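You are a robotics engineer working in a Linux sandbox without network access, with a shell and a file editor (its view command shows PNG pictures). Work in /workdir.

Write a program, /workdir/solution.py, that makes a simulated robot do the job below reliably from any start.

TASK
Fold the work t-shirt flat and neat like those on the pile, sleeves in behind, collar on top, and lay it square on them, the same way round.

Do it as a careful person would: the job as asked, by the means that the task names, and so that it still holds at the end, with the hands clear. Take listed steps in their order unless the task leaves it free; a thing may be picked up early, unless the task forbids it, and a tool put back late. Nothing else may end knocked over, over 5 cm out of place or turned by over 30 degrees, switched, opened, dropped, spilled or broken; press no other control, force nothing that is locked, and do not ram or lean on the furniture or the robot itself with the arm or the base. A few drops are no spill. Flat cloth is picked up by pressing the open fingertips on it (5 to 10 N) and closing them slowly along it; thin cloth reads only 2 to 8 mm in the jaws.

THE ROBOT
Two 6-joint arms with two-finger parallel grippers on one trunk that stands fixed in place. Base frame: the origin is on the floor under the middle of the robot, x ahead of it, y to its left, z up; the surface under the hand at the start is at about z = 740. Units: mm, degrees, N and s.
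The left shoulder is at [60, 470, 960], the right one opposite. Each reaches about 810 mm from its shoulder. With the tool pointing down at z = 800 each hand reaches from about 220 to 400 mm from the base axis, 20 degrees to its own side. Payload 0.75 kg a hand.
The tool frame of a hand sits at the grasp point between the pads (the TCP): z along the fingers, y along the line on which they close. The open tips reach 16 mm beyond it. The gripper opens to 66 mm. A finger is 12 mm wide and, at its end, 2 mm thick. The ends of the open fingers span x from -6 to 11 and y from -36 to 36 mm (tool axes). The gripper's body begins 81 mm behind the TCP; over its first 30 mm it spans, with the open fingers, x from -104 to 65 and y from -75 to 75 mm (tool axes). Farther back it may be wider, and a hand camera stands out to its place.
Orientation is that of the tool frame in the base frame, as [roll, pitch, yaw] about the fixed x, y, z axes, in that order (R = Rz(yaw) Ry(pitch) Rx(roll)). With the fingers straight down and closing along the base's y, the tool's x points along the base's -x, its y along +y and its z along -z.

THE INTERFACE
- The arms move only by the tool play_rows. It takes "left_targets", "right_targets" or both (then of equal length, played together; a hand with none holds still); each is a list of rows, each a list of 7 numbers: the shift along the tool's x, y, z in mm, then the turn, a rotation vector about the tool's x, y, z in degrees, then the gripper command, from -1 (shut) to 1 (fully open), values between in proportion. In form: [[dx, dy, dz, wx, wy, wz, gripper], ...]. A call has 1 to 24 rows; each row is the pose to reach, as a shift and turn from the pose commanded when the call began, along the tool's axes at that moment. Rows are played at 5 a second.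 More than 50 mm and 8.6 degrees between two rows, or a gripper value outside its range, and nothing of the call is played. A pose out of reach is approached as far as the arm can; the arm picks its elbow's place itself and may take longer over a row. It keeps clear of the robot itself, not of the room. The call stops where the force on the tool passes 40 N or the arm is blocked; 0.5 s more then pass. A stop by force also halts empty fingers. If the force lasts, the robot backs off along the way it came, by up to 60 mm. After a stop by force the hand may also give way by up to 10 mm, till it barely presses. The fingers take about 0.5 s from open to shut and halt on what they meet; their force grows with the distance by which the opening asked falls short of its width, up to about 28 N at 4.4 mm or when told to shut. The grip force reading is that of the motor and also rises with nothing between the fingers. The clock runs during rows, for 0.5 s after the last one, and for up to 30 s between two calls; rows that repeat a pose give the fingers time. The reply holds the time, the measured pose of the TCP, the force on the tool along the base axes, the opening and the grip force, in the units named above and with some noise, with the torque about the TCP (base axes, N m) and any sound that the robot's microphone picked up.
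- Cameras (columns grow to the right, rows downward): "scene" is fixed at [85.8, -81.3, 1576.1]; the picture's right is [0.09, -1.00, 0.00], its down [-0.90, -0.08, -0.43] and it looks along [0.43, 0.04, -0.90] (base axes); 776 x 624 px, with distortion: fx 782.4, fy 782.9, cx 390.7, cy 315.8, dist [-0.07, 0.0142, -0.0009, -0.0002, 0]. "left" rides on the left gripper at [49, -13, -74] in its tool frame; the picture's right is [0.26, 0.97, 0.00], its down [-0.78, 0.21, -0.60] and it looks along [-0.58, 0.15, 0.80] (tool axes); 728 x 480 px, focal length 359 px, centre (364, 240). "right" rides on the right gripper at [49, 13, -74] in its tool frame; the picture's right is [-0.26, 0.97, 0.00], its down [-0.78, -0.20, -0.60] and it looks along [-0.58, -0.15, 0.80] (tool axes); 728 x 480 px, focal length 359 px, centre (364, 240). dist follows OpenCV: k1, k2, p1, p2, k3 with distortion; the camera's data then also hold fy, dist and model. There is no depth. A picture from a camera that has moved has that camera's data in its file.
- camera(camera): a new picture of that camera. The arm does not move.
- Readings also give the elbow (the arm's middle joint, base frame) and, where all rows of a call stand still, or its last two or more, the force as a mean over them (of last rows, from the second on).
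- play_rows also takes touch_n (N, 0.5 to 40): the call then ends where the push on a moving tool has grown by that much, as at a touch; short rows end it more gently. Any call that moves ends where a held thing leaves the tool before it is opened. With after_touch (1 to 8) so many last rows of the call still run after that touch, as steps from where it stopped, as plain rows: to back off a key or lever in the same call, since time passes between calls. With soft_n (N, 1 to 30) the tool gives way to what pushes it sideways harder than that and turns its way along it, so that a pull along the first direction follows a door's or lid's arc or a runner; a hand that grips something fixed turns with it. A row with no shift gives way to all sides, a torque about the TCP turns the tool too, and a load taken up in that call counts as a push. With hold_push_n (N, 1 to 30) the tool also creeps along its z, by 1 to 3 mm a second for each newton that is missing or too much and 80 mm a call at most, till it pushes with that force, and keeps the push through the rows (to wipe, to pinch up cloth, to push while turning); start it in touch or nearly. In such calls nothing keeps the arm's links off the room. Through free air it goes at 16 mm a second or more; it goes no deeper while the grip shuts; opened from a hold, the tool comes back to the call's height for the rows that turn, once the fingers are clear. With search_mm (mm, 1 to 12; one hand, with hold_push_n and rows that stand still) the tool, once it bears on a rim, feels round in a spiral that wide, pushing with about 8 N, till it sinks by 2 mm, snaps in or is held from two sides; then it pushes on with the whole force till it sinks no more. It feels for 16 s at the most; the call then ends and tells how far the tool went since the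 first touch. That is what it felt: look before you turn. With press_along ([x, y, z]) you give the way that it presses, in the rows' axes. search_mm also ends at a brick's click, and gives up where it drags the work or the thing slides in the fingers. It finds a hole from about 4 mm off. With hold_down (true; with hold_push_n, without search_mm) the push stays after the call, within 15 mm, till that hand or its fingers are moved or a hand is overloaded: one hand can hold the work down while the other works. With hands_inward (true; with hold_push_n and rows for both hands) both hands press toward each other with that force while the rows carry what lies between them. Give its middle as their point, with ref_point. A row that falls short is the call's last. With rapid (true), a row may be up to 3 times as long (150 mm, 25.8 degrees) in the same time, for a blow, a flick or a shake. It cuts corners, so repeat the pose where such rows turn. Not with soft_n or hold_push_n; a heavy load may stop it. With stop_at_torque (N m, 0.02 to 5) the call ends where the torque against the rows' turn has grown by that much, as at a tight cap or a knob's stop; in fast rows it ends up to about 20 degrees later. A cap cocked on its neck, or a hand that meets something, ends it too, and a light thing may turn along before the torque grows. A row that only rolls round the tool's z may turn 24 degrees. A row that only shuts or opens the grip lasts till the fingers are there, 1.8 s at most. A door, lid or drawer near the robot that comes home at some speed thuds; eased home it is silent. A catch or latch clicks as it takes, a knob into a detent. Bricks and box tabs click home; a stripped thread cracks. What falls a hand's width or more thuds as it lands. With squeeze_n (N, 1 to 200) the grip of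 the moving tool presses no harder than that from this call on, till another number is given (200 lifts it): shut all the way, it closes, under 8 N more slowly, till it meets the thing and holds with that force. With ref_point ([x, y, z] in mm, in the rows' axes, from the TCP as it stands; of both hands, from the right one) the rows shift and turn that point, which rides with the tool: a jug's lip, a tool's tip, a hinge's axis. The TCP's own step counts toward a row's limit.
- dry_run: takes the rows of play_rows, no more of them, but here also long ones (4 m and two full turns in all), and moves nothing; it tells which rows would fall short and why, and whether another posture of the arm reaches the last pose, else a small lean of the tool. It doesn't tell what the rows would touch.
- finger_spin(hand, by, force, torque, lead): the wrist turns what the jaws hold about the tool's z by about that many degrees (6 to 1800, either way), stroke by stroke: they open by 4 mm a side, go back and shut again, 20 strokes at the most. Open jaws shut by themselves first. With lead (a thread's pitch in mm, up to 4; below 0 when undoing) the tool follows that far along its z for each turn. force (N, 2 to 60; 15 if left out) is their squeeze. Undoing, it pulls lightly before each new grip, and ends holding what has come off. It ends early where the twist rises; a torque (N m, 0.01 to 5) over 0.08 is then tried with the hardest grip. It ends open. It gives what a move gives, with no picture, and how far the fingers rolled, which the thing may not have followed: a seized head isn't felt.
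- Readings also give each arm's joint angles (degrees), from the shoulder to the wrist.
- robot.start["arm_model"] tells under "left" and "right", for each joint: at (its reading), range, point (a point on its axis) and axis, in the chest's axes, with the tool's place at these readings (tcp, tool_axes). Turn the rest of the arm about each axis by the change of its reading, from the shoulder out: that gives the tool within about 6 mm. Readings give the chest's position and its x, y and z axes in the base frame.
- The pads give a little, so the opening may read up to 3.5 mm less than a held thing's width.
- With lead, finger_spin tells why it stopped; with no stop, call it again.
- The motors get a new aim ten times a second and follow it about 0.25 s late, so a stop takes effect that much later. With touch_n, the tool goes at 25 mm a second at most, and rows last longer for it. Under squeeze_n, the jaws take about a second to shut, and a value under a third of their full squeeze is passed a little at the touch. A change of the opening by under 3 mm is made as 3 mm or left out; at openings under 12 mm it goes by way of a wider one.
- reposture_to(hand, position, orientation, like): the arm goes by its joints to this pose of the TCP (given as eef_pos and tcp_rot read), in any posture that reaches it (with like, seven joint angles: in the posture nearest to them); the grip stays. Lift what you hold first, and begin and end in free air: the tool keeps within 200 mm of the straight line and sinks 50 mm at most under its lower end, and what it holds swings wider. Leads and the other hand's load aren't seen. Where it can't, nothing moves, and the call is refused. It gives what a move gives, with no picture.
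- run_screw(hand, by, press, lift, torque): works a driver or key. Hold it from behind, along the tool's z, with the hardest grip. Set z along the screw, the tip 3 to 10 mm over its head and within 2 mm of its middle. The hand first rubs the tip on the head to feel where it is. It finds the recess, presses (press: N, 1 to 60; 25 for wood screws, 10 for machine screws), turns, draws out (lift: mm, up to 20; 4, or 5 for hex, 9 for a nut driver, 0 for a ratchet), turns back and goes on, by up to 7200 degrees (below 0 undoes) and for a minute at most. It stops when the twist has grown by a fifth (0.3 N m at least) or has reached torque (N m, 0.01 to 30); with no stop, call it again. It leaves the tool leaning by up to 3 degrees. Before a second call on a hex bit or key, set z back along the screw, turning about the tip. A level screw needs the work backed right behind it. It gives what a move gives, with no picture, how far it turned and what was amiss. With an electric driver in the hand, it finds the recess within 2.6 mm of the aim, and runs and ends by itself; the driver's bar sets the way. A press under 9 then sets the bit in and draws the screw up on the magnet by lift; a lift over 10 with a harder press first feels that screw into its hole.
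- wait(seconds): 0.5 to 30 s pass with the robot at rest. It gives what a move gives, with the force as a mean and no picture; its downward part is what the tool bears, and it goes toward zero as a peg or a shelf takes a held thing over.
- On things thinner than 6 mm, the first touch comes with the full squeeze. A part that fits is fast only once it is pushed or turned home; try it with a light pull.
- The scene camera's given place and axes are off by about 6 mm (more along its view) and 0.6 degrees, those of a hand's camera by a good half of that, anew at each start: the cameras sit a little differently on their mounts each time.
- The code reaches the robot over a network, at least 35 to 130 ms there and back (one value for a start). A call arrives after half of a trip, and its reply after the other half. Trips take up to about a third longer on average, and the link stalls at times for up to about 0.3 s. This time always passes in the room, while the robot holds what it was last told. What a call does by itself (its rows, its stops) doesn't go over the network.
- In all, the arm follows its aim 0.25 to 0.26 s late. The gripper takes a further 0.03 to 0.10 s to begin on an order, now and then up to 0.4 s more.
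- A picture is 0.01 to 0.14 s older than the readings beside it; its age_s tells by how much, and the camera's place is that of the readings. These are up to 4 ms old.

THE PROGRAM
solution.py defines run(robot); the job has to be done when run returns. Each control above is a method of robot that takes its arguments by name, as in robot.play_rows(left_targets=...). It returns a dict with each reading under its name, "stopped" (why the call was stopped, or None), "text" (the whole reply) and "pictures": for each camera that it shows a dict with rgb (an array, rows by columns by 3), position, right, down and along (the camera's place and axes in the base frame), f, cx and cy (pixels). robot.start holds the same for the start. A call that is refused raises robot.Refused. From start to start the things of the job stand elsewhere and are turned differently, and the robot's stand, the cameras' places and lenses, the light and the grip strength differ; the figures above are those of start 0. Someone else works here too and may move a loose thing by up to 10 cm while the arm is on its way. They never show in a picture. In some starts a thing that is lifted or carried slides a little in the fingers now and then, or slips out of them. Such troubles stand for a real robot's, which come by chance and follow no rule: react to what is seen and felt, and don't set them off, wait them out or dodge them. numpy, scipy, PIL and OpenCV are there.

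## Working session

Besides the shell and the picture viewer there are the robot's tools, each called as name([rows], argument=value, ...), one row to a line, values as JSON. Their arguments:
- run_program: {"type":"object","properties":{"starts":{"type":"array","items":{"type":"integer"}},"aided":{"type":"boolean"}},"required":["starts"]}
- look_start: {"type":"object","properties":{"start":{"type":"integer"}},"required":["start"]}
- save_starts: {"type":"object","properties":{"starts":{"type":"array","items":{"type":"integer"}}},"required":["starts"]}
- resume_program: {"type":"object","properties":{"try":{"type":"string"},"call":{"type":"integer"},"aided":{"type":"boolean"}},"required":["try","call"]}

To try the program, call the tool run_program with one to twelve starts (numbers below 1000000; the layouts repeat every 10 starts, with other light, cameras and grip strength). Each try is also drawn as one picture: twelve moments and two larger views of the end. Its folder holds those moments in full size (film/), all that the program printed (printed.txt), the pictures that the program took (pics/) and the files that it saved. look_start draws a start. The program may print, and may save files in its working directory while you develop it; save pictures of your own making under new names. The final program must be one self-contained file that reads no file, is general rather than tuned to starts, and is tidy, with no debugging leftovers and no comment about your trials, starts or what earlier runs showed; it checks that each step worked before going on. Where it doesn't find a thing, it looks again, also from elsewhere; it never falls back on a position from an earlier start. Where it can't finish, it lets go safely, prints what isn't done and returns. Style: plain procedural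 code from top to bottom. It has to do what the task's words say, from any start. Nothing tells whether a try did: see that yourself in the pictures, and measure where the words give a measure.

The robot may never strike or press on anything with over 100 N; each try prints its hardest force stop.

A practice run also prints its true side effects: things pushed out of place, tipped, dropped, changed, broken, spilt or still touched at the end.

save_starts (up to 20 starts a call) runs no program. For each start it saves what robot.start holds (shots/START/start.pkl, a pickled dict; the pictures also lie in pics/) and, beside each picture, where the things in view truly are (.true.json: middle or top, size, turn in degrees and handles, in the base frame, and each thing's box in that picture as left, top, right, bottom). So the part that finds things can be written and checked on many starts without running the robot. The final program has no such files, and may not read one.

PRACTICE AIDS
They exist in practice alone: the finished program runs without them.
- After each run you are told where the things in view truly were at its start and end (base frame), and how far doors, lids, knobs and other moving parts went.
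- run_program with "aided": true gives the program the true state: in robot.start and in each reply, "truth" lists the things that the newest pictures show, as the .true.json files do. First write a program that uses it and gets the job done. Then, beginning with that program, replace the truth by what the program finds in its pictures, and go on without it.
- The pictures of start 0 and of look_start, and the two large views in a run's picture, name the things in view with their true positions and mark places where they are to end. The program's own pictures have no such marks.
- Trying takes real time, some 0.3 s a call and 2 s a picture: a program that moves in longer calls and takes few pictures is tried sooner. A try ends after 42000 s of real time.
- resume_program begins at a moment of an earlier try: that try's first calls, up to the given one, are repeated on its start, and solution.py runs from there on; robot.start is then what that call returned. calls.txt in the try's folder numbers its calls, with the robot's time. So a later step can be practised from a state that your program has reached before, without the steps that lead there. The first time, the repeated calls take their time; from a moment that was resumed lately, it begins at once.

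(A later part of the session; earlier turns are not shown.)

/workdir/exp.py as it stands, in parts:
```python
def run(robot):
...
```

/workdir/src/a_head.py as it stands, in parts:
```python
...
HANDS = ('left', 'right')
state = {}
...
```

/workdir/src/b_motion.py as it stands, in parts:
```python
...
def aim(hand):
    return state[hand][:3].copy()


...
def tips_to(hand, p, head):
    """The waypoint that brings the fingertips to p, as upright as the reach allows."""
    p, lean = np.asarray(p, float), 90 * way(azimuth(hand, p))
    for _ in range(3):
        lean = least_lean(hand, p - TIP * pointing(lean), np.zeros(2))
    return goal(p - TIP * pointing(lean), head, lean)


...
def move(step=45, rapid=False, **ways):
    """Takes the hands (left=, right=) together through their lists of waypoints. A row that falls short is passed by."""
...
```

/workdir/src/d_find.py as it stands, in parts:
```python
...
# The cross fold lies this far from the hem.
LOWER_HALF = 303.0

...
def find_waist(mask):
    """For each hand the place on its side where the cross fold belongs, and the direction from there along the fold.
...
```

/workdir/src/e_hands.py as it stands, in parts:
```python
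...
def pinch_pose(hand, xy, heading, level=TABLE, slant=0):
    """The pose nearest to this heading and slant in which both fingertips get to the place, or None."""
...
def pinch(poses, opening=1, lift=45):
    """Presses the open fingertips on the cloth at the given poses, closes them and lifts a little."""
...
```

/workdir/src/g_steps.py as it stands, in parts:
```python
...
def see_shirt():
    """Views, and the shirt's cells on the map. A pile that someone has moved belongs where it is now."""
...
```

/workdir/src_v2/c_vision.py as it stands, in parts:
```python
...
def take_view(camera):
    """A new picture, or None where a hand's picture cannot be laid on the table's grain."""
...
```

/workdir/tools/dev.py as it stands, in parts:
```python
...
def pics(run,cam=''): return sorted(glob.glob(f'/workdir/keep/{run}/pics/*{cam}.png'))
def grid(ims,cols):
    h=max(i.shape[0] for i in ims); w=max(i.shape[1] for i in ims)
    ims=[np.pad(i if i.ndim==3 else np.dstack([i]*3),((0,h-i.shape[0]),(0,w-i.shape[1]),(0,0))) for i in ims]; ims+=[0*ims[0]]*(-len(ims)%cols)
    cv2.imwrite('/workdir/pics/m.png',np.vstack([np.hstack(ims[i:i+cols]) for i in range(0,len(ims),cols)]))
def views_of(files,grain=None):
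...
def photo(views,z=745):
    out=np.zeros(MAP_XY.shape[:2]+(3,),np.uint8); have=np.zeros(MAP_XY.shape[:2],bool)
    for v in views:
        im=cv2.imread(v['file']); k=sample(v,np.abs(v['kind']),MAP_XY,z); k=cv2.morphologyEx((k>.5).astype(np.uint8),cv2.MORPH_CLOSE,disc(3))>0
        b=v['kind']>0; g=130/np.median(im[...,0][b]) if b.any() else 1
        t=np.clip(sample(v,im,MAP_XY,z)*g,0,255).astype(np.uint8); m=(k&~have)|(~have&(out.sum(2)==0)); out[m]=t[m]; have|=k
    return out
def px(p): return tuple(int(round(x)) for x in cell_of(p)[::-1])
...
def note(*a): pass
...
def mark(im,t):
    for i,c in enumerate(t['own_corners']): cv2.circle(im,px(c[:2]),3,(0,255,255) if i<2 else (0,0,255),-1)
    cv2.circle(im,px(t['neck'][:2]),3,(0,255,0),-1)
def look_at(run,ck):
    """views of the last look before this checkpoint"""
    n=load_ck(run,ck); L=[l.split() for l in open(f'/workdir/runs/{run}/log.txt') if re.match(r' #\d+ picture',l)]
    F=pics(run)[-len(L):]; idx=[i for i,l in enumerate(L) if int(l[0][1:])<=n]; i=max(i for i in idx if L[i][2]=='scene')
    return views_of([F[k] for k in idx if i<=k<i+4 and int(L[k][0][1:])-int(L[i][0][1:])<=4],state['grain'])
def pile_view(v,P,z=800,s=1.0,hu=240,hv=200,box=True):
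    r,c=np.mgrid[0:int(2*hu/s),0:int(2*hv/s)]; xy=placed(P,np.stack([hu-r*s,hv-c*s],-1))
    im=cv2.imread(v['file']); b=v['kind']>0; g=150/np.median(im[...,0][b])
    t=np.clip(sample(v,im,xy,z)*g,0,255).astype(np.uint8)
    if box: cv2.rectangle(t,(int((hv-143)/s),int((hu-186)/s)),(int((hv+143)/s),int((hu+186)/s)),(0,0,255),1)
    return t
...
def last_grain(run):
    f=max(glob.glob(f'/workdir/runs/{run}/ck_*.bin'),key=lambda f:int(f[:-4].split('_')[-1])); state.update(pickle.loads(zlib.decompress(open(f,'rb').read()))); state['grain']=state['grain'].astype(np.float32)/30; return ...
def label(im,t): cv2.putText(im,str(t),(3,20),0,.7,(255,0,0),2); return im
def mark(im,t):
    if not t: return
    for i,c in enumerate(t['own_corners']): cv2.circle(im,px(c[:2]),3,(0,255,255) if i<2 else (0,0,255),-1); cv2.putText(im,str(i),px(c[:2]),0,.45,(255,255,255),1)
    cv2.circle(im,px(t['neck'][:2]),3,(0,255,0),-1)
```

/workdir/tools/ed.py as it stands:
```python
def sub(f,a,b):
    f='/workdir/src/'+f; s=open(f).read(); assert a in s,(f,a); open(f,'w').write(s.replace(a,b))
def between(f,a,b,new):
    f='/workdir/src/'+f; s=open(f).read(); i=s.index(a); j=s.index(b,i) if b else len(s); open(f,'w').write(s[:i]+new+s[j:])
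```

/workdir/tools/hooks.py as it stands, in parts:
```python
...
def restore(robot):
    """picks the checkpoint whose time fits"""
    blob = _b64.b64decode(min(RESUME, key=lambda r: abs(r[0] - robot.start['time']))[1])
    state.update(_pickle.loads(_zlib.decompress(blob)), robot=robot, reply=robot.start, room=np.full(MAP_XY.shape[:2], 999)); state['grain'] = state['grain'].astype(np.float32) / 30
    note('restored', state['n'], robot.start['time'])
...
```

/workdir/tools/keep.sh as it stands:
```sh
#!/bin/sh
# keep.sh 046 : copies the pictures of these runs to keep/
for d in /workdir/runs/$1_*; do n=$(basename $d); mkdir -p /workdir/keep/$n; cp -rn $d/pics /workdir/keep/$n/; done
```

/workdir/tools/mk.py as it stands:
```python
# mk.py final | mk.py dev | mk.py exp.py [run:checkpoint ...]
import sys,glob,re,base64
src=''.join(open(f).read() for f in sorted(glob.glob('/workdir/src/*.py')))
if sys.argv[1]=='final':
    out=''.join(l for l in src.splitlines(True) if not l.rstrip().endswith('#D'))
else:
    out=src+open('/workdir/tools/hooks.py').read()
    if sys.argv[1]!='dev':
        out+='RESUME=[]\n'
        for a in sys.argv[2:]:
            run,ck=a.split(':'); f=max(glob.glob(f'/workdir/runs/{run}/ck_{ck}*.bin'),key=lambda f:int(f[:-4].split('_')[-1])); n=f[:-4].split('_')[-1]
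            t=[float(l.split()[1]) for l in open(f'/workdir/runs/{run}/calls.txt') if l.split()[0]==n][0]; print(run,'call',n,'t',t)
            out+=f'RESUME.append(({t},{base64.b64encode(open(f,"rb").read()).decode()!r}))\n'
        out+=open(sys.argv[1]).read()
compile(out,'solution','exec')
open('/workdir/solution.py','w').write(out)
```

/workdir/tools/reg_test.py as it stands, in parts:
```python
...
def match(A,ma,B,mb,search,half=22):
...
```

View /workdir/pics/m.png

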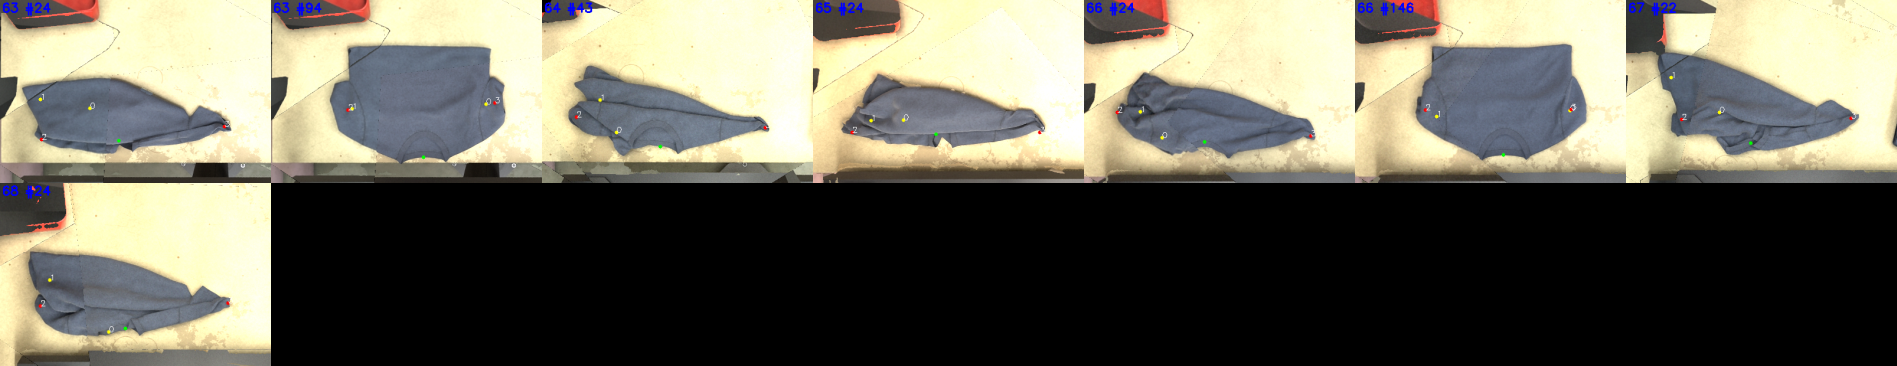

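```bash
cd /workdir && cat >> tools/dev.py <<'E'
def shirt_looks(run):
    """every see_shirt of a run: (call, files, truth, later pinch places)"""
    lines=open(f'/workdir/runs/{run}/log.txt').read().split('\n'); L=[(i,l.split()) for i,l in enumerate(lines) if re.match(r' #\d+ picture',l)]
    F=pics(run)[-len(L):]; out=[]
    for k,(i,l) in enumerate(L):
        if l[2]=='left' and re.search(r'l \[ *390 +470 +1290',lines[i-1]):
            j=max(j for j in range(k) if L[j][1][2]=='scene')
            m=re.match(r'  TRUE shirt (\[\[.*?\]\]) (\[.*?\])',lines[L[j][0]+1])
            P=[]
            for a in range(i+1,len(lines)):
                if 'picture' in lines[a]:
                    P=[np.array(re.search(r'\[(.*?)\]',b)[1].split(),float) for b in lines[a-2:a] if re.match(r' #\d+ t',b)]; break
            out.append((int(L[j][1][0][1:]),F[j:k+1],m and {'own_corners':eval(m[1]),'neck':eval(m[2])},P))
    return out
E
cat > tools/seq.py <<'E'
# seq.py cols runs... : top views of each look at the shirt
exec(open('/workdir/tools/dev.py').read())
from multiprocessing import Pool
def one(run):
    g=last_grain(run); ims=[]; last=None
    for n,F,t,P in shirt_looks(run)[1:]:
        if t and last and np.abs(np.array(t['own_corners'])-last['own_corners']).max()<8: continue
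        last=t
        im=photo(views_of(F,g)); mark(im,t)
        for p in P: cv2.drawMarker(im,px(p[:2]),(255,0,255),cv2.MARKER_CROSS,12,2)
        ims.append(label(im[100:410,120:580].copy(),run[9:]+f" #{n}"))
    return ims
c=int(sys.argv[1]); f=min(1,1900/460/c); grid([cv2.resize(i,None,fx=f,fy=f,interpolation=cv2.INTER_AREA) for i in sum(Pool(2).map(one,sys.argv[2:]),[])],c)
E
python3 tools/seq.py 6 $(ls runs | grep ^052)
```

```text
(no output)
```

View /workdir/pics/m.png

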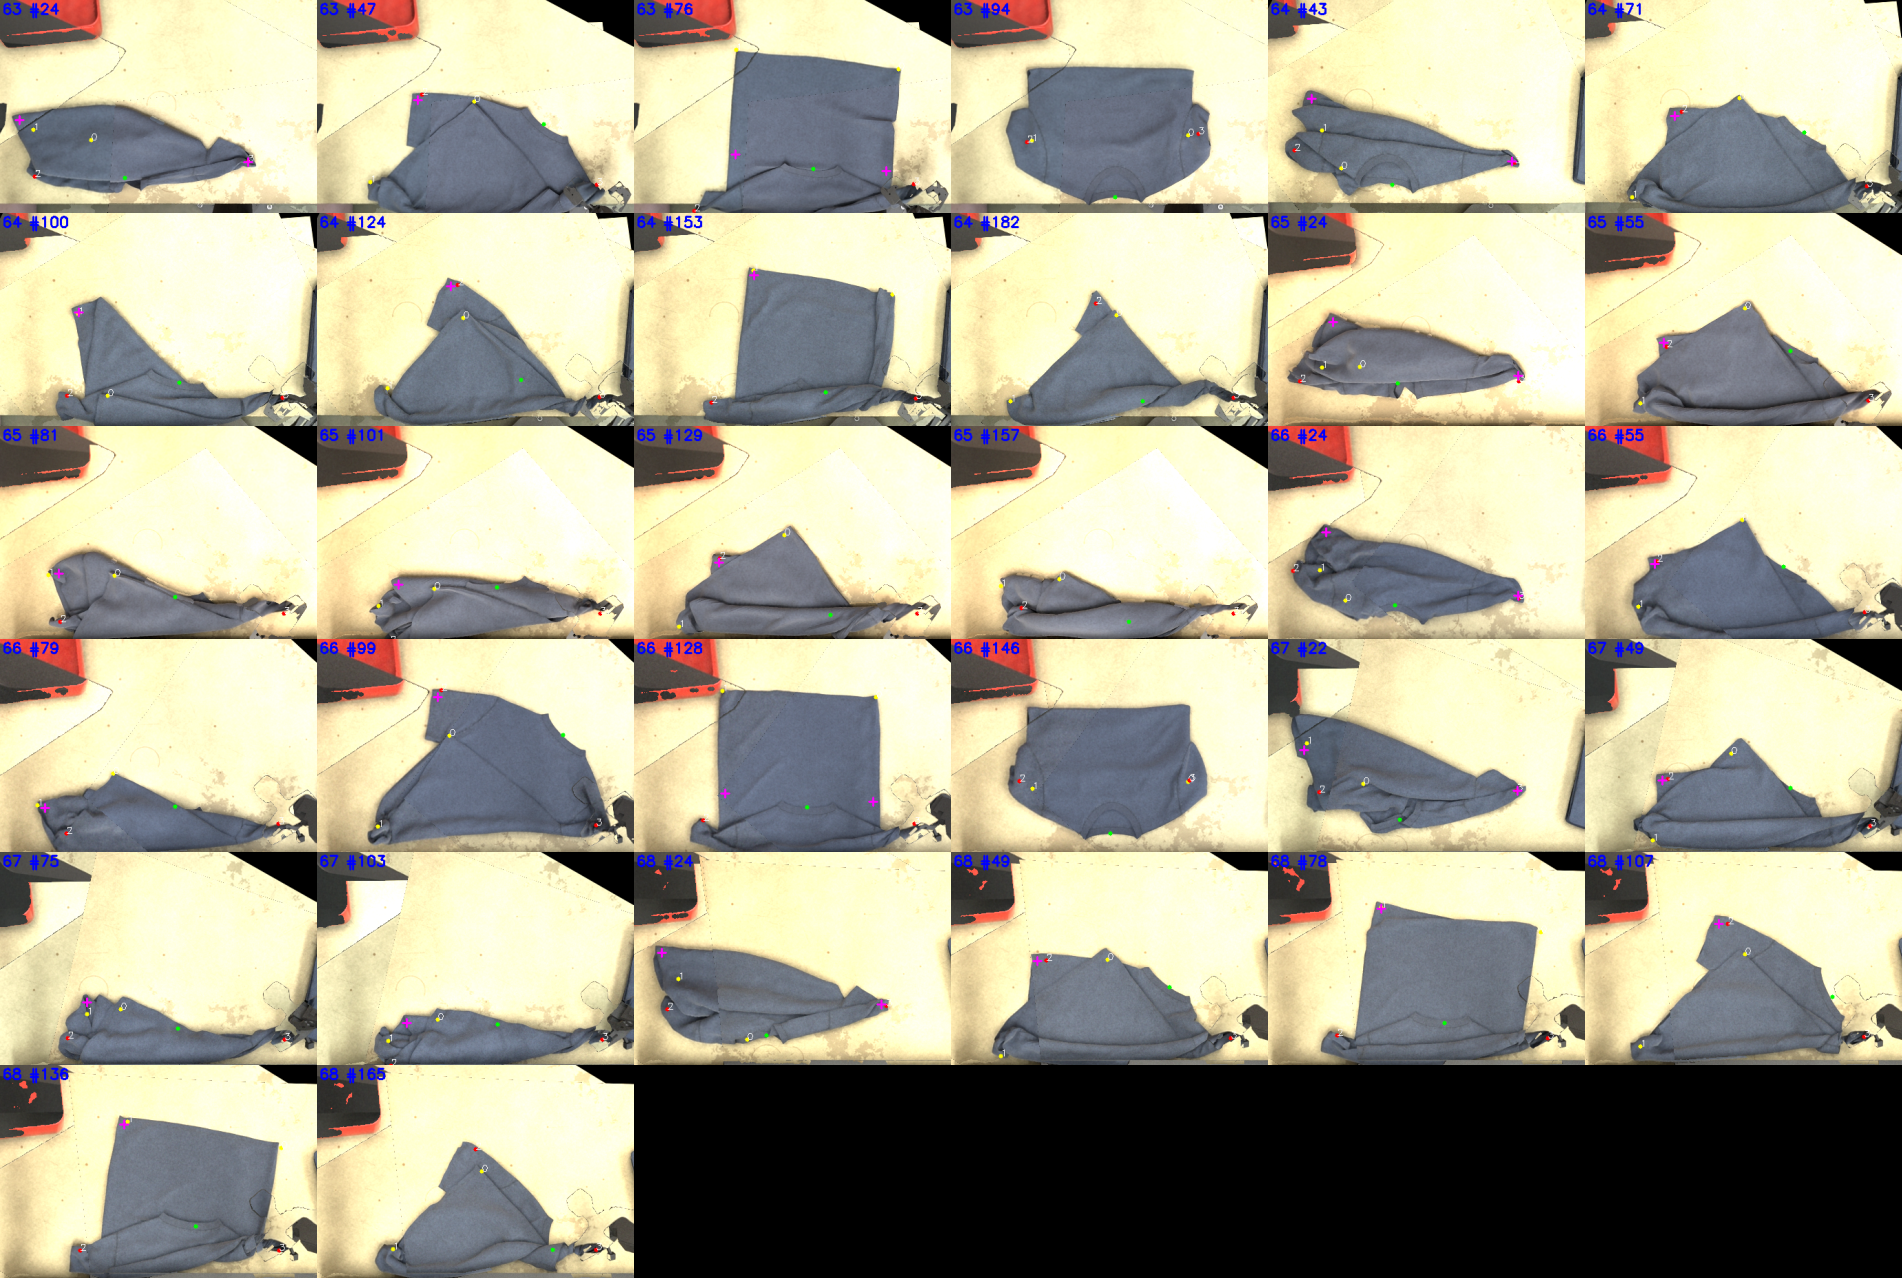

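```bash
cd /workdir
for s in 63 66; do sed -n '/CHECKPOINT spread/,/CHECKPOINT smooth/p' runs/052_start$s/log.txt | grep -E "TRUE shirt|^ #.* t" | tail -12 | cut -c1-200; grep REPORT runs/052_start$s/log.txt; done; grep "^waist" runs/052_start6[48]/log.txt | sed 's/np.float64//g' | cut -c1-250
cat > tools/end.py <<'E'
# end.py runs... : pile-frame views at checkpoints laid, patted
exec(open('/workdir/tools/dev.py').read())
ims=[]
for run in sys.argv[1:]:
    for ck in ('laid','patted'):
        if not glob.glob(f'/workdir/runs/{run}/ck_{ck}*'): continue
        V=look_at(run,ck)
        for v in ([V[0],V[-1]] if len(sys.argv)<5 else V[:1]): ims.append(label(pile_view(v,state['pile'],795),run[9:]+' '+ck))
grid(ims,4)
E
python3 tools/end.py 052_start63 052_start66
```

```text
 #88 t126.4 r [303 -66 796  82  -2   3] err [  0  -4 -10] F [ 2  2 -2] w 3.8 9.8
 #89 t129.8 l [ 208  424 1171  -90    0    0] err [-1  4 -1] F [2 0 1] w 3.8 10.3
 #89 t129.8 r [ 207  -27 1171   90    3    9] err [ 1  4 -8] F [1 7 3] w 3.5 9.7
  TRUE shirt [[232, -18, 852], [240, 435, 879], [235, 452, 895], [204, -67, 888]] [189, 203, 781] 0.11 1167.0 corners [[257, 454], [186, 490], [146, -62], [199, -79]]
 #91 t133.4 l [592 424 776 -90   0   0] err [-4 -8 -1] F [-7  0  0] w 3.8 10.6
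 #91 t133.4 r [586 -29 774  90  21  18] err [-2  1 -1] F [-9 -7  2] w 3.8 10.5
 #92 t135.2 l [592 424 896 -90   0   0] err [ -6  -6 -17] F [ 0 -1 -3] w 65.9 0.1
 #92 t135.2 r [586 -29 894  90  23  19] err [ -2  -1 -23] F [ 0  1 -2] w 65.9 0.1
 #93 t139.2 l [ 380  260 1320  135   33  -22] err [-1  6  0] F [-2  3 -5] w 65.9 0.1
 #93 t139.2 r [ 400 -420 1330 -160   38    6] err [-2 -1 -1] F [-3  0 -6] w 65.9 0.1
  TRUE shirt [[408, -29, 742], [392, 426, 742], [388, 440, 741], [413, -58, 741]] [229, 184, 742] 0.54 778.0 corners [[596, -43], [594, 439], [322, 470], [330, -75]]
 #97 t142.4 l [ 390  470 1290  165   30    0] err [ 1  4 -3] F [2 0 2] w 65.9 0.0
REPORT corners [[-30, 39], [-219, -118], [88, -208], [131, -172]] neck [ 131.9 -172. ] own [[-32, -124], [-16, -9], [-12, 24], [-9, -124]] top 1091.0
REPORT corners [[106, 140], [-215, 134], [-190, -169], [114, -120]] neck [121.6 -11.1] own [[-22, 90], [-16, -8], [-12, 24], [-4, -22]] top 829.0
REPORT corners [[106, 140], [-215, 138], [-189, -171], [115, -121]] neck [121.6 -11.1] own [[-22, 90], [-17, -7], [-12, 24], [-4, -22]] top 818.0
 #140 t205.1 r [326 -44 792  87   1  -2] err [ -1  -6 -12] F [ 1 -1 -3] w 3.6 8.9
 #141 t208.3 l [ 208  420 1171  -90    0    0] err [1 0 0] F [2 0 2] w 3.1 33.3
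 #141 t208.3 r [ 207  -23 1171   90    3   10] err [  2   5 -11] F [ 1  2 -1] w 3.6 8.6
  TRUE shirt [[210, -4, 857], [213, 434, 866], [182, 471, 919], [183, -23, 905]] [190, 212, 791] 0.12 1172.0 corners [[214, -22], [223, 461], [139, 483], [134, -54]]
 #143 t211.9 l [592 420 776 -90   0   0] err [-4 -5  0] F [-8 -1  2] w 3.1 33.2
 #143 t211.9 r [586 -25 774  90  22  19] err [-2  0 -1] F [-10  -9   1] w 3.4 9.2
 #144 t213.7 l [592 420 896 -90   0   0] err [ -5  -2 -18] F [ 0 -1 -3] w 66.0 0.0
 #144 t213.7 r [586 -25 894  90  24  20] err [ -2   1 -22] F [-1 -1 -3] w 65.8 0.0
 #145 t217.8 l [ 380  260 1320  135   33  -22] err [-3  5  2] F [-3  3 -8] w 66.0 0.0
 #145 t217.8 r [ 400 -420 1330 -160   38    6] err [-3 -5 -1] F [-3  0 -8] w 65.8 0.0
  TRUE shirt [[386, -27, 746], [366, 425, 742], [388, 462, 748], [390, -33, 749]] [235, 198, 742] 0.52 783.0 corners [[606, -32], [601, 442], [340, 478], [348, -81]]
 #149 t220.8 l [ 390  470 1290  165   30    0] err [ 4  7 -3] F [4 0 5] w 66.0 0.1
REPORT corners [[21, 7], [-238, -68], [-215, -170], [188, -182]] neck [ 160.  -183.7] own [[-142, -107], [-127, -47], [24, -4], [0, -115]] top 1087.0
REPORT corners [[144, 153], [-204, 142], [-232, -154], [143, -141]] neck [180.4  26.4] own [[-135, -79], [-129, -34], [24, 0], [0, -23]] top 826.0
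REPORT corners [[143, 154], [-203, 144], [-232, -154], [144, -142]] neck [180.4  26.4] own [[-136, -80], [-129, -34], [24, 0], [0, -22]] top 822.0
runs/052_start64/log.txt:waist [376.6   0.  -25.9] [[-303.0, (401.6482433225492)], [-303.0, (162.86823856547167)]] [(59.451913713127965), (10.005166577978287), (23.013405421970646)]
runs/052_start64/log.txt:waist [585.3   0.  -10.7] [[-303.0, (291.73680818500105)], [-303.0, (-130.62976204821803)]] [(8.709874224995467), (2.0236458808694238), (63.354981125070935)]
runs/052_start64/log.txt:waist [343.3   0.  -38.9] [[-303.0, (284.7097575172969)], [-303.0, (142.12407034158727)]] [(38.41490988228308), (15.769812805031393), (14.446173704007037)]
runs/052_start68/log.txt:waist [369.6   0.  -27.2] [[-303.0, (400.23503884388913)], [-303.0, (189.46885386238947)]] [(58.12215396981968), (9.308324739602199), (22.203163468957)]
runs/052_start68/log.txt:waist [596.9   0.   -7.2] [[-303.0, (343.8874570387824)], [-303.0, (-142.177120878129)]] [(10.293744744942458), (9.655570204189473), (28.799279239699644)]
runs/052_start68/log.txt:waist [602.6   0.  -10. ] [[-303.0, (294.36958647294523)], [-303.0, (-151.05331071419945)]] [(5.2399016593080034), (2.793801394641889), (39.26508945954163)]
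```

View /workdir/pics/m.png

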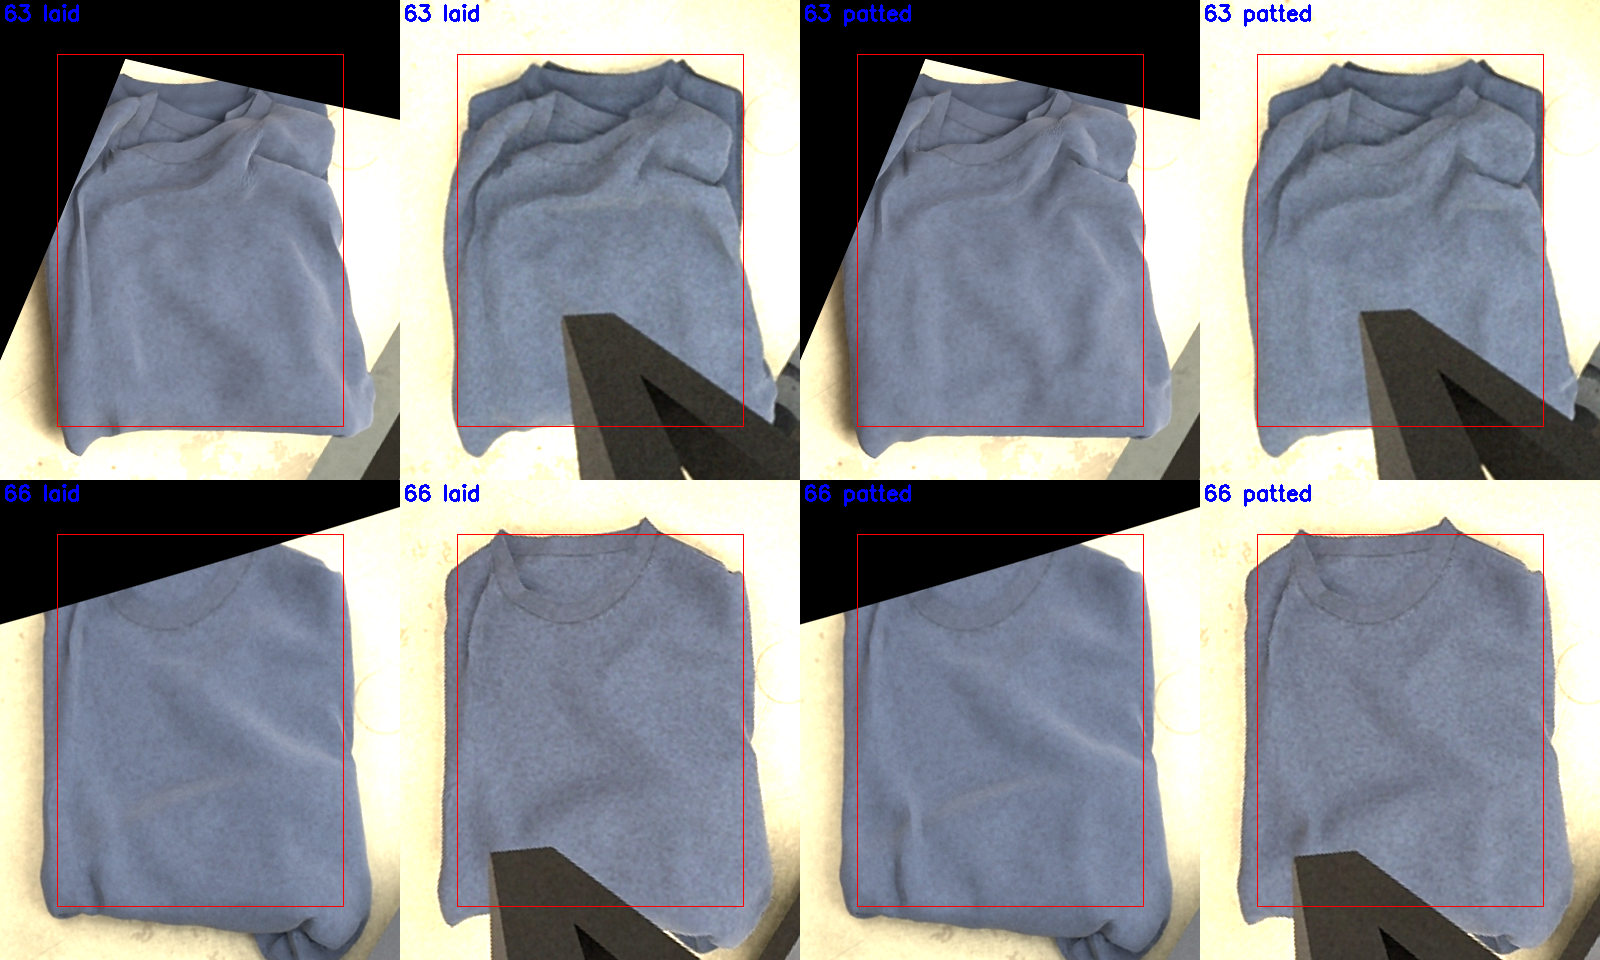

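```bash
cd /workdir && for s in 052_start66 050_start49; do sed -n '/CHECKPOINT \(ready\|smooth\)/,/CHECKPOINT laid/p' runs/$s/log.txt | grep -E "^ #.* t|widths|TRUE shirt" | tail -56 | cut -c1-150 | sed 's/  */ /g' | pr -2 -t -w 190; done
```

```text
 TRUE shirt [[386, -27, 746], [366, 425, 742], [388, 462, 748], [390, -33, 749]] [235, 198, 74  #193 t296.5 r [330 51 905 -9 21 -3] err [ 2 4 -1] F [3 8 1] w 65.7 0.0
 #175 t271.8 l [ 390 470 1290 165 30 0] err [ 0 2 -3] F [4 0 6] w 66.0 0.0		        #196 t298.8 l [579 52 789 -10 29 -5] err [2 0 6] F [-2 3 2] w 65.8 0.1
 #177 t277.2 l [ 414 -127 1010 112 21 -36] err [0 1 2] F [-7 12 -2] w 66.0 0.0		        #196 t298.8 r [327 49 790 -9 23 -5] err [2 0 5] F [1 4 1] w 65.7 0.1
 #177 t277.2 r [ 563 -364 1010 112 0 0] err [-2 -2 -3] F [-9 -2 -3] w 65.8 0.1		        #197 t300.0 l [577 52 748 -10 29 -5] err [ 5 -2 15] F [-3 3 7] w 65.8 0.3
 #178 t278.5 l [461 -97 960 112 21 -30] err [-3 -1 1] F [-8 11 -2] w 66.0 0.0		        #197 t300.0 r [324 49 750 -9 23 -5] err [ 6 1 10] F [-1 -3 7] w 65.7 0.4
 #178 t278.5 r [ 610 -335 960 112 1 0] err [-4 0 -3] F [-11 -3 -2] w 65.8 0.0		        #198 t300.8 l [577 52 743 -10 29 -5] err [ 7 -3 20] F [-1 0 10] w 65.8 0.2
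 #181 t281.4 l [ 480 200 1050 0 0 0] err [ -3 0 -14] F [ 0 0 -3] w 66.0 0.1		        #199 t303.2 l [578 52 743 -10 29 -5] err [ 7 -5 20] F [-1 2 11] w 6.3 17.7
 #181 t281.4 r [ 400 -250 1050 30 0 0] err [ 4 0 -1] F [5 3 1] w 65.8 0.2		        #199 t303.2 r [326 49 750 -9 23 -5] err [ 5 3 10] F [-2 -6 7] w 6.1 24.8
 #182 t283.0 l [575 55 954 -9 31 -6] err [-4 3 -1] F [-8 8 -2] w 66.0 0.0		        #200 t304.0 l [578 52 761 -10 29 -5] err [ 3 -3 2] F [ 5 -4 2] w 6.3 17.6
 #182 t283.0 r [318 50 955 -9 21 -3] err [-2 -2 2] F [ -4 -11 -2] w 65.8 0.0		        #200 t304.0 r [326 49 768 -9 23 -5] err [ 4 0 -7] F [ 4 9 -1] w 6.1 24.8
 #183 t284.4 l [575 55 904 -9 30 -5] err [-1 0 7] F [ 1 -2 2] w 66.0 0.1		       widths 6.3 6.1 {'left': 18, 'right': np.float64(265.05551759065264)}
 #183 t284.4 r [318 50 905 -9 21 -3] err [0 0 1] F [2 6 2] w 65.8 0.0			        #201 t305.0 l [578 52 821 -10 29 -5] err [ -3 1 -17] F [ 8 -6 -2] w 6.1 17.1
 #186 t286.7 l [579 52 789 -10 29 -5] err [-3 -2 5] F [-3 1 2] w 66.0 0.0		        #201 t305.0 r [326 49 828 -9 23 -5] err [ 1 -4 -17] F [ 1 3 -2] w 6.1 24.4
 #186 t286.7 r [315 49 790 -9 23 -5] err [8 5 5] F [2 2 1] w 65.8 0.1			        #202 t310.1 l [ 500 79 1280 80 51 -31] err [-1 -1 -6] F [-4 4 -8] w 6.1 17.1
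 #187 t287.9 l [582 54 749 -10 29 -5] err [-2 -6 14] F [-8 8 9] w 66.0 0.1		        #202 t310.1 r [ 500 -179 1280 80 47 13] err [ 1 6 -13] F [ 0 2 -3] w 5.5 23.0
 #187 t287.9 r [308 44 750 -9 23 -5] err [ 9 4 10] F [1 4 9] w 65.8 0.3			        #203 t312.4 l [ 444 -82 1268 112 43 -62] err [ 3 2 -8] F [-5 7 -9] w 6.1 16.8
 #188 t290.4 l [583 54 749 -10 29 -5] err [ 1 -7 14] F [-3 3 7] w 5.7 21.7		        #203 t312.4 r [ 583 -326 1275 112 46 13] err [-6 16 -1] F [-3 4 -2] w 5.5 22.8
 #188 t290.4 r [309 44 750 -9 23 -5] err [ 8 4 10] F [0 0 8] w 4.3 33.2			        TRUE shirt [[511, -109, 1063], [452, -167, 833], [550, -289, 822], [562, -234, 1108]] [607, -
 #189 t291.4 l [583 54 767 -10 29 -5] err [-3 -3 -4] F [ 2 -3 1] w 5.5 20.9		        #205 t315.9 l [ 237 -216 1069 95 13 -51] err [ 6 3 -5] F [-1 10 -4] w 6.1 16.6
 #189 t291.4 r [309 44 768 -9 23 -5] err [ 5 0 -7] F [ 4 6 -1] w 4.3 33.6		        #205 t315.9 r [ 370 -464 1075 112 0 0] err [ 2 8 -2] F [3 4 3] w 5.4 22.4
widths 5.5 4.3 {'left': 18, 'right': np.float64(277.05551759065264)}			        TRUE shirt [[285, -250, 846], [344, -231, 793], [461, -337, 789], [354, -375, 894]] [381, -54
 #190 t292.3 l [583 54 753 -10 29 -5] err [-1 -5 10] F [-9 6 6] w 5.5 21.7		        #207 t320.0 l [460 -82 807 112 15 -21] err [-6 -5 3] F [-8 9 2] w 6.1 16.9
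 #190 t292.3 r [309 44 754 -9 23 -5] err [6 3 6] F [2 5 5] w 4.3 33.4			        #207 t320.0 r [ 605 -316 809 112 0 0] err [-5 3 -1] F [-12 -3 1] w 5.2 22.5
 #191 t294.1 l [583 54 873 -10 29 -5] err [ -6 1 -18] F [ 0 0 -3] w 65.8 0.0		        #208 t321.9 l [460 -82 927 112 18 -25] err [ -1 -2 -17] F [-1 2 -2] w 66.0 0.2
 #191 t294.1 r [309 44 874 -9 23 -5] err [ 3 -2 -15] F [-1 0 -3] w 65.7 0.1		        #208 t321.9 r [ 605 -316 929 112 0 0] err [ -3 4 -15] F [-3 -1 -3] w 66.0 0.0
 #192 t295.1 l [575 55 954 -9 31 -6] err [ 0 6 -18] F [-1 0 -3] w 65.8 0.2		        #209 t326.3 l [ 380 260 1320 135 33 -22] err [0 1 0] F [-4 2 -8] w 66.0 0.1
 #192 t295.1 r [330 51 955 -9 21 -3] err [1 1 3] F [ -4 -12 -2] w 65.7 0.0		        #209 t326.3 r [ 400 -420 1330 -160 38 6] err [ 3 -4 -4] F [-2 0 -5] w 66.0 0.0
 #193 t296.5 l [575 55 904 -9 30 -5] err [ 1 4 10] F [ 2 -2 2] w 65.8 0.1		        TRUE shirt [[313, -241, 791], [354, -223, 782], [464, -335, 787], [432, -327, 790]] [570, -45
 #98 t166.3 r [ 511 -530 769 121 -8 10] err [-3 9 -5] F [-6 3 1] w 66.0 0.0		        #121 t191.1 r [332 69 905 -7 21 -2] err [-3 1 3] F [ -4 -12 -2] w 66.0 0.2
 #99 t167.4 r [ 513 -535 895 121 -8 10] err [ -5 8 -18] F [ 0 0 -2] w 66.0 0.0		        #124 t193.1 l [579 61 790 -11 22 -4] err [ 0 -1 -1] F [ 1 -1 2] w 66.0 0.1
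 #100 t171.8 l [ 380 260 1320 135 33 -22] err [-2 5 0] F [-1 3 -5] w 66.0 0.0		        #124 t193.1 r [335 80 790 -5 26 -2] err [1 1 6] F [1 0 2] w 66.0 0.1
 #100 t171.8 r [ 400 -420 1330 -160 38 6] err [-1 -7 -4] F [-3 -2 -7] w 66.0 0.1	        #125 t194.2 l [579 62 755 -11 23 -5] err [ 1 -3 7] F [-1 0 6] w 66.0 0.0
 TRUE shirt [[372, -2, 742], [362, 380, 742], [414, 425, 741], [395, -55, 741]] [244, 210, 742  #125 t194.2 r [334 79 749 -5 26 -2] err [ 3 5 18] F [-4 -8 13] w 65.6 0.1
 #104 t174.0 l [ 380 260 1320 135 33 -22] err [-2 5 0] F [-2 3 -6] w 66.0 0.1		        #126 t195.0 l [579 62 749 -11 24 -6] err [ 4 -5 13] F [ 2 -3 11] w 66.0 0.2
 #104 t174.0 r [ 400 -420 1330 -160 38 6] err [-1 -7 -4] F [-4 -2 -7] w 66.0 0.1	        #127 t197.3 l [581 62 749 -11 24 -6] err [ 0 -8 13] F [-4 4 10] w 4.8 24.9
 TRUE shirt [[372, -2, 742], [362, 380, 742], [414, 425, 741], [395, -55, 741]] [244, 210, 742  #127 t197.3 r [335 78 749 -5 26 -2] err [ 4 9 18] F [ 0 4 10] w 7.1 13.6
 #108 t176.6 l [ 390 470 1290 165 30 0] err [ 2 -1 -4] F [ 3 -1 4] w 66.0 0.1		        #128 t198.3 l [581 62 767 -11 24 -6] err [-3 -5 -5] F [ 6 -6 2] w 4.8 25.2
 #110 t179.0 l [ 401 285 1202 147 28 -11] err [-2 24 14] F [0 0 3] w 66.0 0.1		        #128 t198.3 r [335 78 767 -5 26 -2] err [1 5 1] F [ 4 11 2] w 6.8 13.0
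 #110 t179.0 r [ 449 -404 1230 -76 26 4] err [-2 -6 3] F [ 1 -1 4] w 66.0 0.0		       widths 4.8 6.8 {'left': 18, 'right': np.float64(262.32926830137257)}
 #111 t179.7 l [ 402 260 1192 144 27 -13] err [-1 31 14] F [ 1 -1 2] w 66.0 0.1		        #129 t199.2 l [581 62 827 -11 24 -6] err [ -9 1 -26] F [ 0 0 -3] w 4.8 25.2
 #111 t179.7 r [ 458 -401 1210 -59 23 3] err [-1 -6 2] F [0 0 2] w 66.0 0.0		        #129 t199.2 r [335 78 827 -5 26 -2] err [ -1 -3 -19] F [ 0 0 -3] w 6.8 12.2
 #112 t180.5 l [ 404 233 1178 141 27 -15] err [ 0 39 18] F [0 0 0] w 66.0 0.1		        #130 t204.2 l [ 500 77 1280 80 51 -31] err [ 1 -6 -12] F [ 4 -5 3] w 4.4 25.4
 #112 t180.5 r [ 468 -397 1190 -43 21 3] err [-1 -6 2] F [-1 0 1] w 66.0 0.0		        #130 t204.2 r [ 500 -177 1280 80 46 14] err [-4 4 -1] F [-7 -4 -8] w 6.5 11.7
 #113 t181.2 l [ 407 205 1164 139 26 -17] err [-1 47 22] F [ 1 -1 3] w 66.0 0.0		        #131 t206.3 l [ 462 -85 1267 108 47 -65] err [ 1 -2 -11] F [ 1 0 -1] w 4.1 24.8
 #113 t181.2 r [ 478 -394 1170 -26 19 3] err [ 0 -6 2] F [ 1 -1 2] w 66.0 0.1		        #131 t206.3 r [ 573 -322 1275 108 45 13] err [-5 16 -3] F [-9 2 -8] w 6.5 11.1
 #114 t182.0 l [ 409 176 1150 136 26 -19] err [-1 44 20] F [1 0 3] w 66.0 0.1		        TRUE shirt [[579, -301, 1189], [613, -310, 900], [539, -280, 795], [579, -250, 1094]] [569, -
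 #114 t182.0 r [ 487 -391 1150 -9 16 2] err [ 0 -4 -3] F [-6 -2 -4] w 66.0 0.2		        #133 t209.7 l [ 234 -210 1069 95 13 -49] err [ 6 1 -9] F [-2 10 -5] w 4.1 24.9
 #115 t184.3 l [ 424 -121 1010 108 22 -36] err [ 2 1 -9] F [-5 10 -2] w 66.0 0.0	        #133 t209.7 r [ 350 -442 1075 108 0 0] err [ 0 5 -2] F [4 3 2] w 6.5 11.2
 #115 t184.3 r [ 555 -368 1010 108 0 0] err [-2 -4 -3] F [-9 -2 -3] w 66.0 0.1		        TRUE shirt [[343, -431, 982], [443, -407, 786], [471, -303, 780], [355, -382, 884]] [335, -53
 #116 t185.5 l [473 -95 960 108 23 -31] err [ 1 1 -10] F [-7 9 -1] w 66.0 0.0		        #135 t213.7 l [478 -86 807 108 18 -24] err [-11 -6 -4] F [-8 8 3] w 4.1 24.9
 #116 t185.5 r [ 604 -343 960 108 0 0] err [-2 -2 -3] F [-12 -2 -2] w 66.0 0.0		        #135 t213.7 r [ 595 -312 809 108 0 0] err [-5 6 -1] F [-12 -4 5] w 7.1 12.7
 #119 t188.3 l [ 480 200 1050 0 0 0] err [ 2 0 -18] F [ 1 -1 -2] w 66.0 0.0		        #136 t215.4 l [478 -86 927 108 21 -28] err [ -2 3 -27] F [ 1 -2 -3] w 66.0 0.0
 #119 t188.3 r [ 400 -250 1050 30 0 0] err [ 2 0 -4] F [6 3 2] w 66.0 0.0		        #136 t215.4 r [ 595 -312 929 108 0 0] err [ -5 5 -21] F [-1 0 -3] w 66.0 0.0
 #120 t189.8 l [575 69 955 -10 27 -7] err [-1 3 -8] F [-8 7 -1] w 66.0 0.0		        #137 t219.6 l [ 380 260 1320 135 33 -22] err [ 2 -2 -6] F [ 1 -1 -1] w 66.0 0.0
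 #120 t189.8 r [332 69 955 -7 23 2] err [-4 0 0] F [ -4 -10 -2] w 66.0 0.0		        #137 t219.6 r [ 400 -420 1330 -160 38 6] err [ 2 -4 -7] F [-1 1 -6] w 66.0 0.1
 #121 t191.1 l [575 69 905 -10 24 -4] err [ 0 2 -4] F [ 2 -2 2] w 66.0 0.1		        TRUE shirt [[527, -336, 794], [446, -408, 783], [471, -304, 780], [424, -345, 789]] [534, -46
```

```bash
cd /workdir && sed -i 's/^LOWER_HALF = 303.0/LOWER_HALF = 316.0/' src/d_find.py && cp exp.py exp_full.py && cat > exp.py <<'E'
def run(robot):
    try:
        restore(robot)
        ends = find_waist(see_shirt()[1])
        poses = {hand: pinch_pose(hand, *ends[hand]) for hand in HANDS}
        half_span = (np.linalg.norm(ends['left'][0] - ends['right'][0]) + 8) / 2
        def both(*waypoints, **k):
            move(**k, **{hand: [tips_to(hand, [x, 200 + side * half_span, z], -90 * side) for x, z in waypoints] for hand, side in zip(HANDS, (1, -1))})
        pinch(poses, opening=0.7)
        both((200 + aim('left')[0] / 2, 950), (330, 1160), (208, 1155))
        B = [(205,1125),(210,1108),(245,1062),(400,1000),(610,758)]
        for name, path, k in [('B', B, {}), ('C', [(208,1130),(212,1110),(610,758)], {}), ('D', [(205,1120),(220,1055),(400,990),(610,758)], {}),
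                              ('Bslow', B, {'step': 25}), ('G', [(208,1120),(260,1090),(255,1030),(400,980),(610,758)], {}),
                              ('H', [(208,1120),(212,1105),(275,1000),(420,950),(610,758)], {}), ('Crapid', [(208,1130),(212,1110),(610,758)], {'rapid': True})]:
            take_view('scene')
            both(*path, **k)
            take_view('scene')
            t = state['true_shirt']
            note('RESULT', name, np.array(t['own_corners'])[:, [0, 2]].astype(int).tolist(), t['neck'], t['top_z'])
            both((480, 950), (330, 1160), (208, 1155))
    except Exception:
        note(_tb.format_exc())
E
python3 tools/mk.py exp.py 051_start56:spread
```

```text
051_start56 call 44 t 68.4
```

resume_program(try="051_start56", call=44, aided=true)

```text
start 56: the program ran to its end; ended at 145 s after 45 calls; force stops 0; side effects: ts tee is still touched; picture: runs/053_start56/film.png
truly, at the start (base frame, mm): work t-shirt middle [414.0, -26.0, 782.0], its own corners (two of the hem, then the upper outer ends) [[418.0, 37.0, 742.0], [336.0, 22.0, 741.0], [415.0, -99.0, 741.0], [384.0, 124.0, 741.0]], the middle of its top edge [440.0, -36.0, 746.0], 13% lying open; folded work shirt middle [403.0, -433.0, 769.0], turned -98.0 degrees
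truly, at the end (base frame, mm): work t-shirt middle [188.0, 208.0, 999.0], its own corners (two of the hem, then the upper outer ends) [[167.0, -28.0, 853.0], [177.0, 442.0, 864.0], [209.0, 456.0, 942.0], [191.0, -39.0, 911.0]], the middle of its top edge [185.0, 215.0, 810.0], 11% lying open
```

```bash
cd /workdir; tools/keep.sh 053; grep -E "RESULT|TRUE shirt|Error|Trouble|waist" runs/053*/log.txt | cut -c1-170
```

```text
  TRUE shirt [[668, -82, 742], [655, 375, 751], [219, 443, 753], [200, -184, 749]] [213, 146, 752] 0.67 788.0 corners [[668, -82], [655, 375], [194, 461], [178, -177]]
waist [673.6   0.    1.9] [[-316.0, np.float64(364.9230272652202)], [-316.0, np.float64(-80.14312203085635)]] [np.float64(3.0932208528761), np.float64(1.2804709759117259)
  TRUE shirt [[197, -17, 854], [214, 423, 849], [204, 480, 943], [172, -77, 920]] [183, 205, 815] 0.13 1171.0 corners [[218, 496], [134, 463], [111, -68], [195, -63]]
  TRUE shirt [[349, -38, 741], [340, 425, 743], [453, 466, 743], [432, -40, 741]] [265, 202, 742] 0.51 779.0 corners [[615, -35], [612, 435], [350, 452], [371, -79]]
RESULT B [[349, 741], [340, 743], [453, 743], [432, 741]] [265.0, 202.0, 742.0] 779.0
  TRUE shirt [[178, -33, 860], [192, 430, 855], [211, 462, 939], [193, -51, 921]] [184, 209, 813] 0.12 1175.0 corners [[234, 466], [146, 484], [131, -70], [226, -29]]
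  TRUE shirt [[334, -46, 742], [345, 426, 742], [437, 450, 742], [420, -33, 741]] [266, 203, 742] 0.51 774.0 corners [[618, -36], [615, 432], [367, 475], [334, -46]]
RESULT C [[334, 742], [345, 742], [437, 742], [420, 741]] [266.0, 203.0, 742.0] 774.0
  TRUE shirt [[172, -32, 854], [186, 432, 855], [207, 459, 937], [193, -41, 914]] [182, 210, 809] 0.11 1170.0 corners [[230, -26], [230, 463], [141, 483], [136, -70]]
  TRUE shirt [[327, -49, 742], [332, 428, 742], [440, 445, 741], [428, -38, 741]] [268, 203, 742] 0.51 774.0 corners [[615, -36], [608, 434], [367, 473], [327, -49]]
RESULT D [[327, 742], [332, 742], [440, 741], [428, 741]] [268.0, 203.0, 742.0] 774.0
  TRUE shirt [[174, -38, 858], [184, 431, 855], [210, 454, 936], [197, -44, 917]] [185, 205, 810] 0.11 1173.0 corners [[230, -29], [234, 457], [144, 480], [142, -76]]
  TRUE shirt [[326, -44, 742], [340, 428, 742], [441, 452, 742], [426, -36, 741]] [261, 207, 742] 0.51 776.0 corners [[613, -35], [611, 433], [366, 476], [326, -44]]
RESULT Bslow [[326, 742], [340, 742], [441, 742], [426, 741]] [261.0, 207.0, 742.0] 776.0
  TRUE shirt [[173, -38, 859], [198, 430, 851], [231, 448, 935], [204, -40, 918]] [188, 204, 807] 0.11 1174.0 corners [[255, 446], [172, 486], [137, -64], [221, -38]]
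  TRUE shirt [[340, -28, 756], [343, 419, 752], [432, 452, 742], [423, -32, 741]] [262, 205, 742] 0.51 773.0 corners [[617, -34], [607, 436], [372, 487], [366, -77]]
RESULT G [[340, 756], [343, 752], [432, 742], [423, 741]] [262.0, 205.0, 742.0] 773.0
  TRUE shirt [[173, -27, 848], [183, 436, 858], [209, 457, 937], [195, -38, 908]] [185, 213, 804] 0.11 1169.0 corners [[213, -36], [233, 458], [143, 484], [126, -57]]
  TRUE shirt [[325, -39, 753], [337, 436, 751], [429, 449, 742], [394, -24, 741]] [267, 204, 742] 0.5 773.0 corners [[612, -32], [605, 432], [372, 487], [364, -84]]
RESULT H [[325, 753], [337, 751], [429, 742], [394, 741]] [267.0, 204.0, 742.0] 773.0
  TRUE shirt [[159, -30, 860], [188, 437, 859], [212, 455, 937], [192, -36, 916]] [182, 207, 811] 0.12 1174.0 corners [[237, 455], [151, 485], [129, -64], [197, -47]]
  TRUE shirt [[325, -47, 749], [334, 436, 746], [434, 444, 741], [413, -33, 741]] [269, 200, 742] 0.51 776.0 corners [[613, -36], [607, 433], [364, 474], [325, -47]]
RESULT Crapid [[325, 749], [334, 746], [434, 741], [413, 741]] [269.0, 200.0, 742.0] 776.0
```

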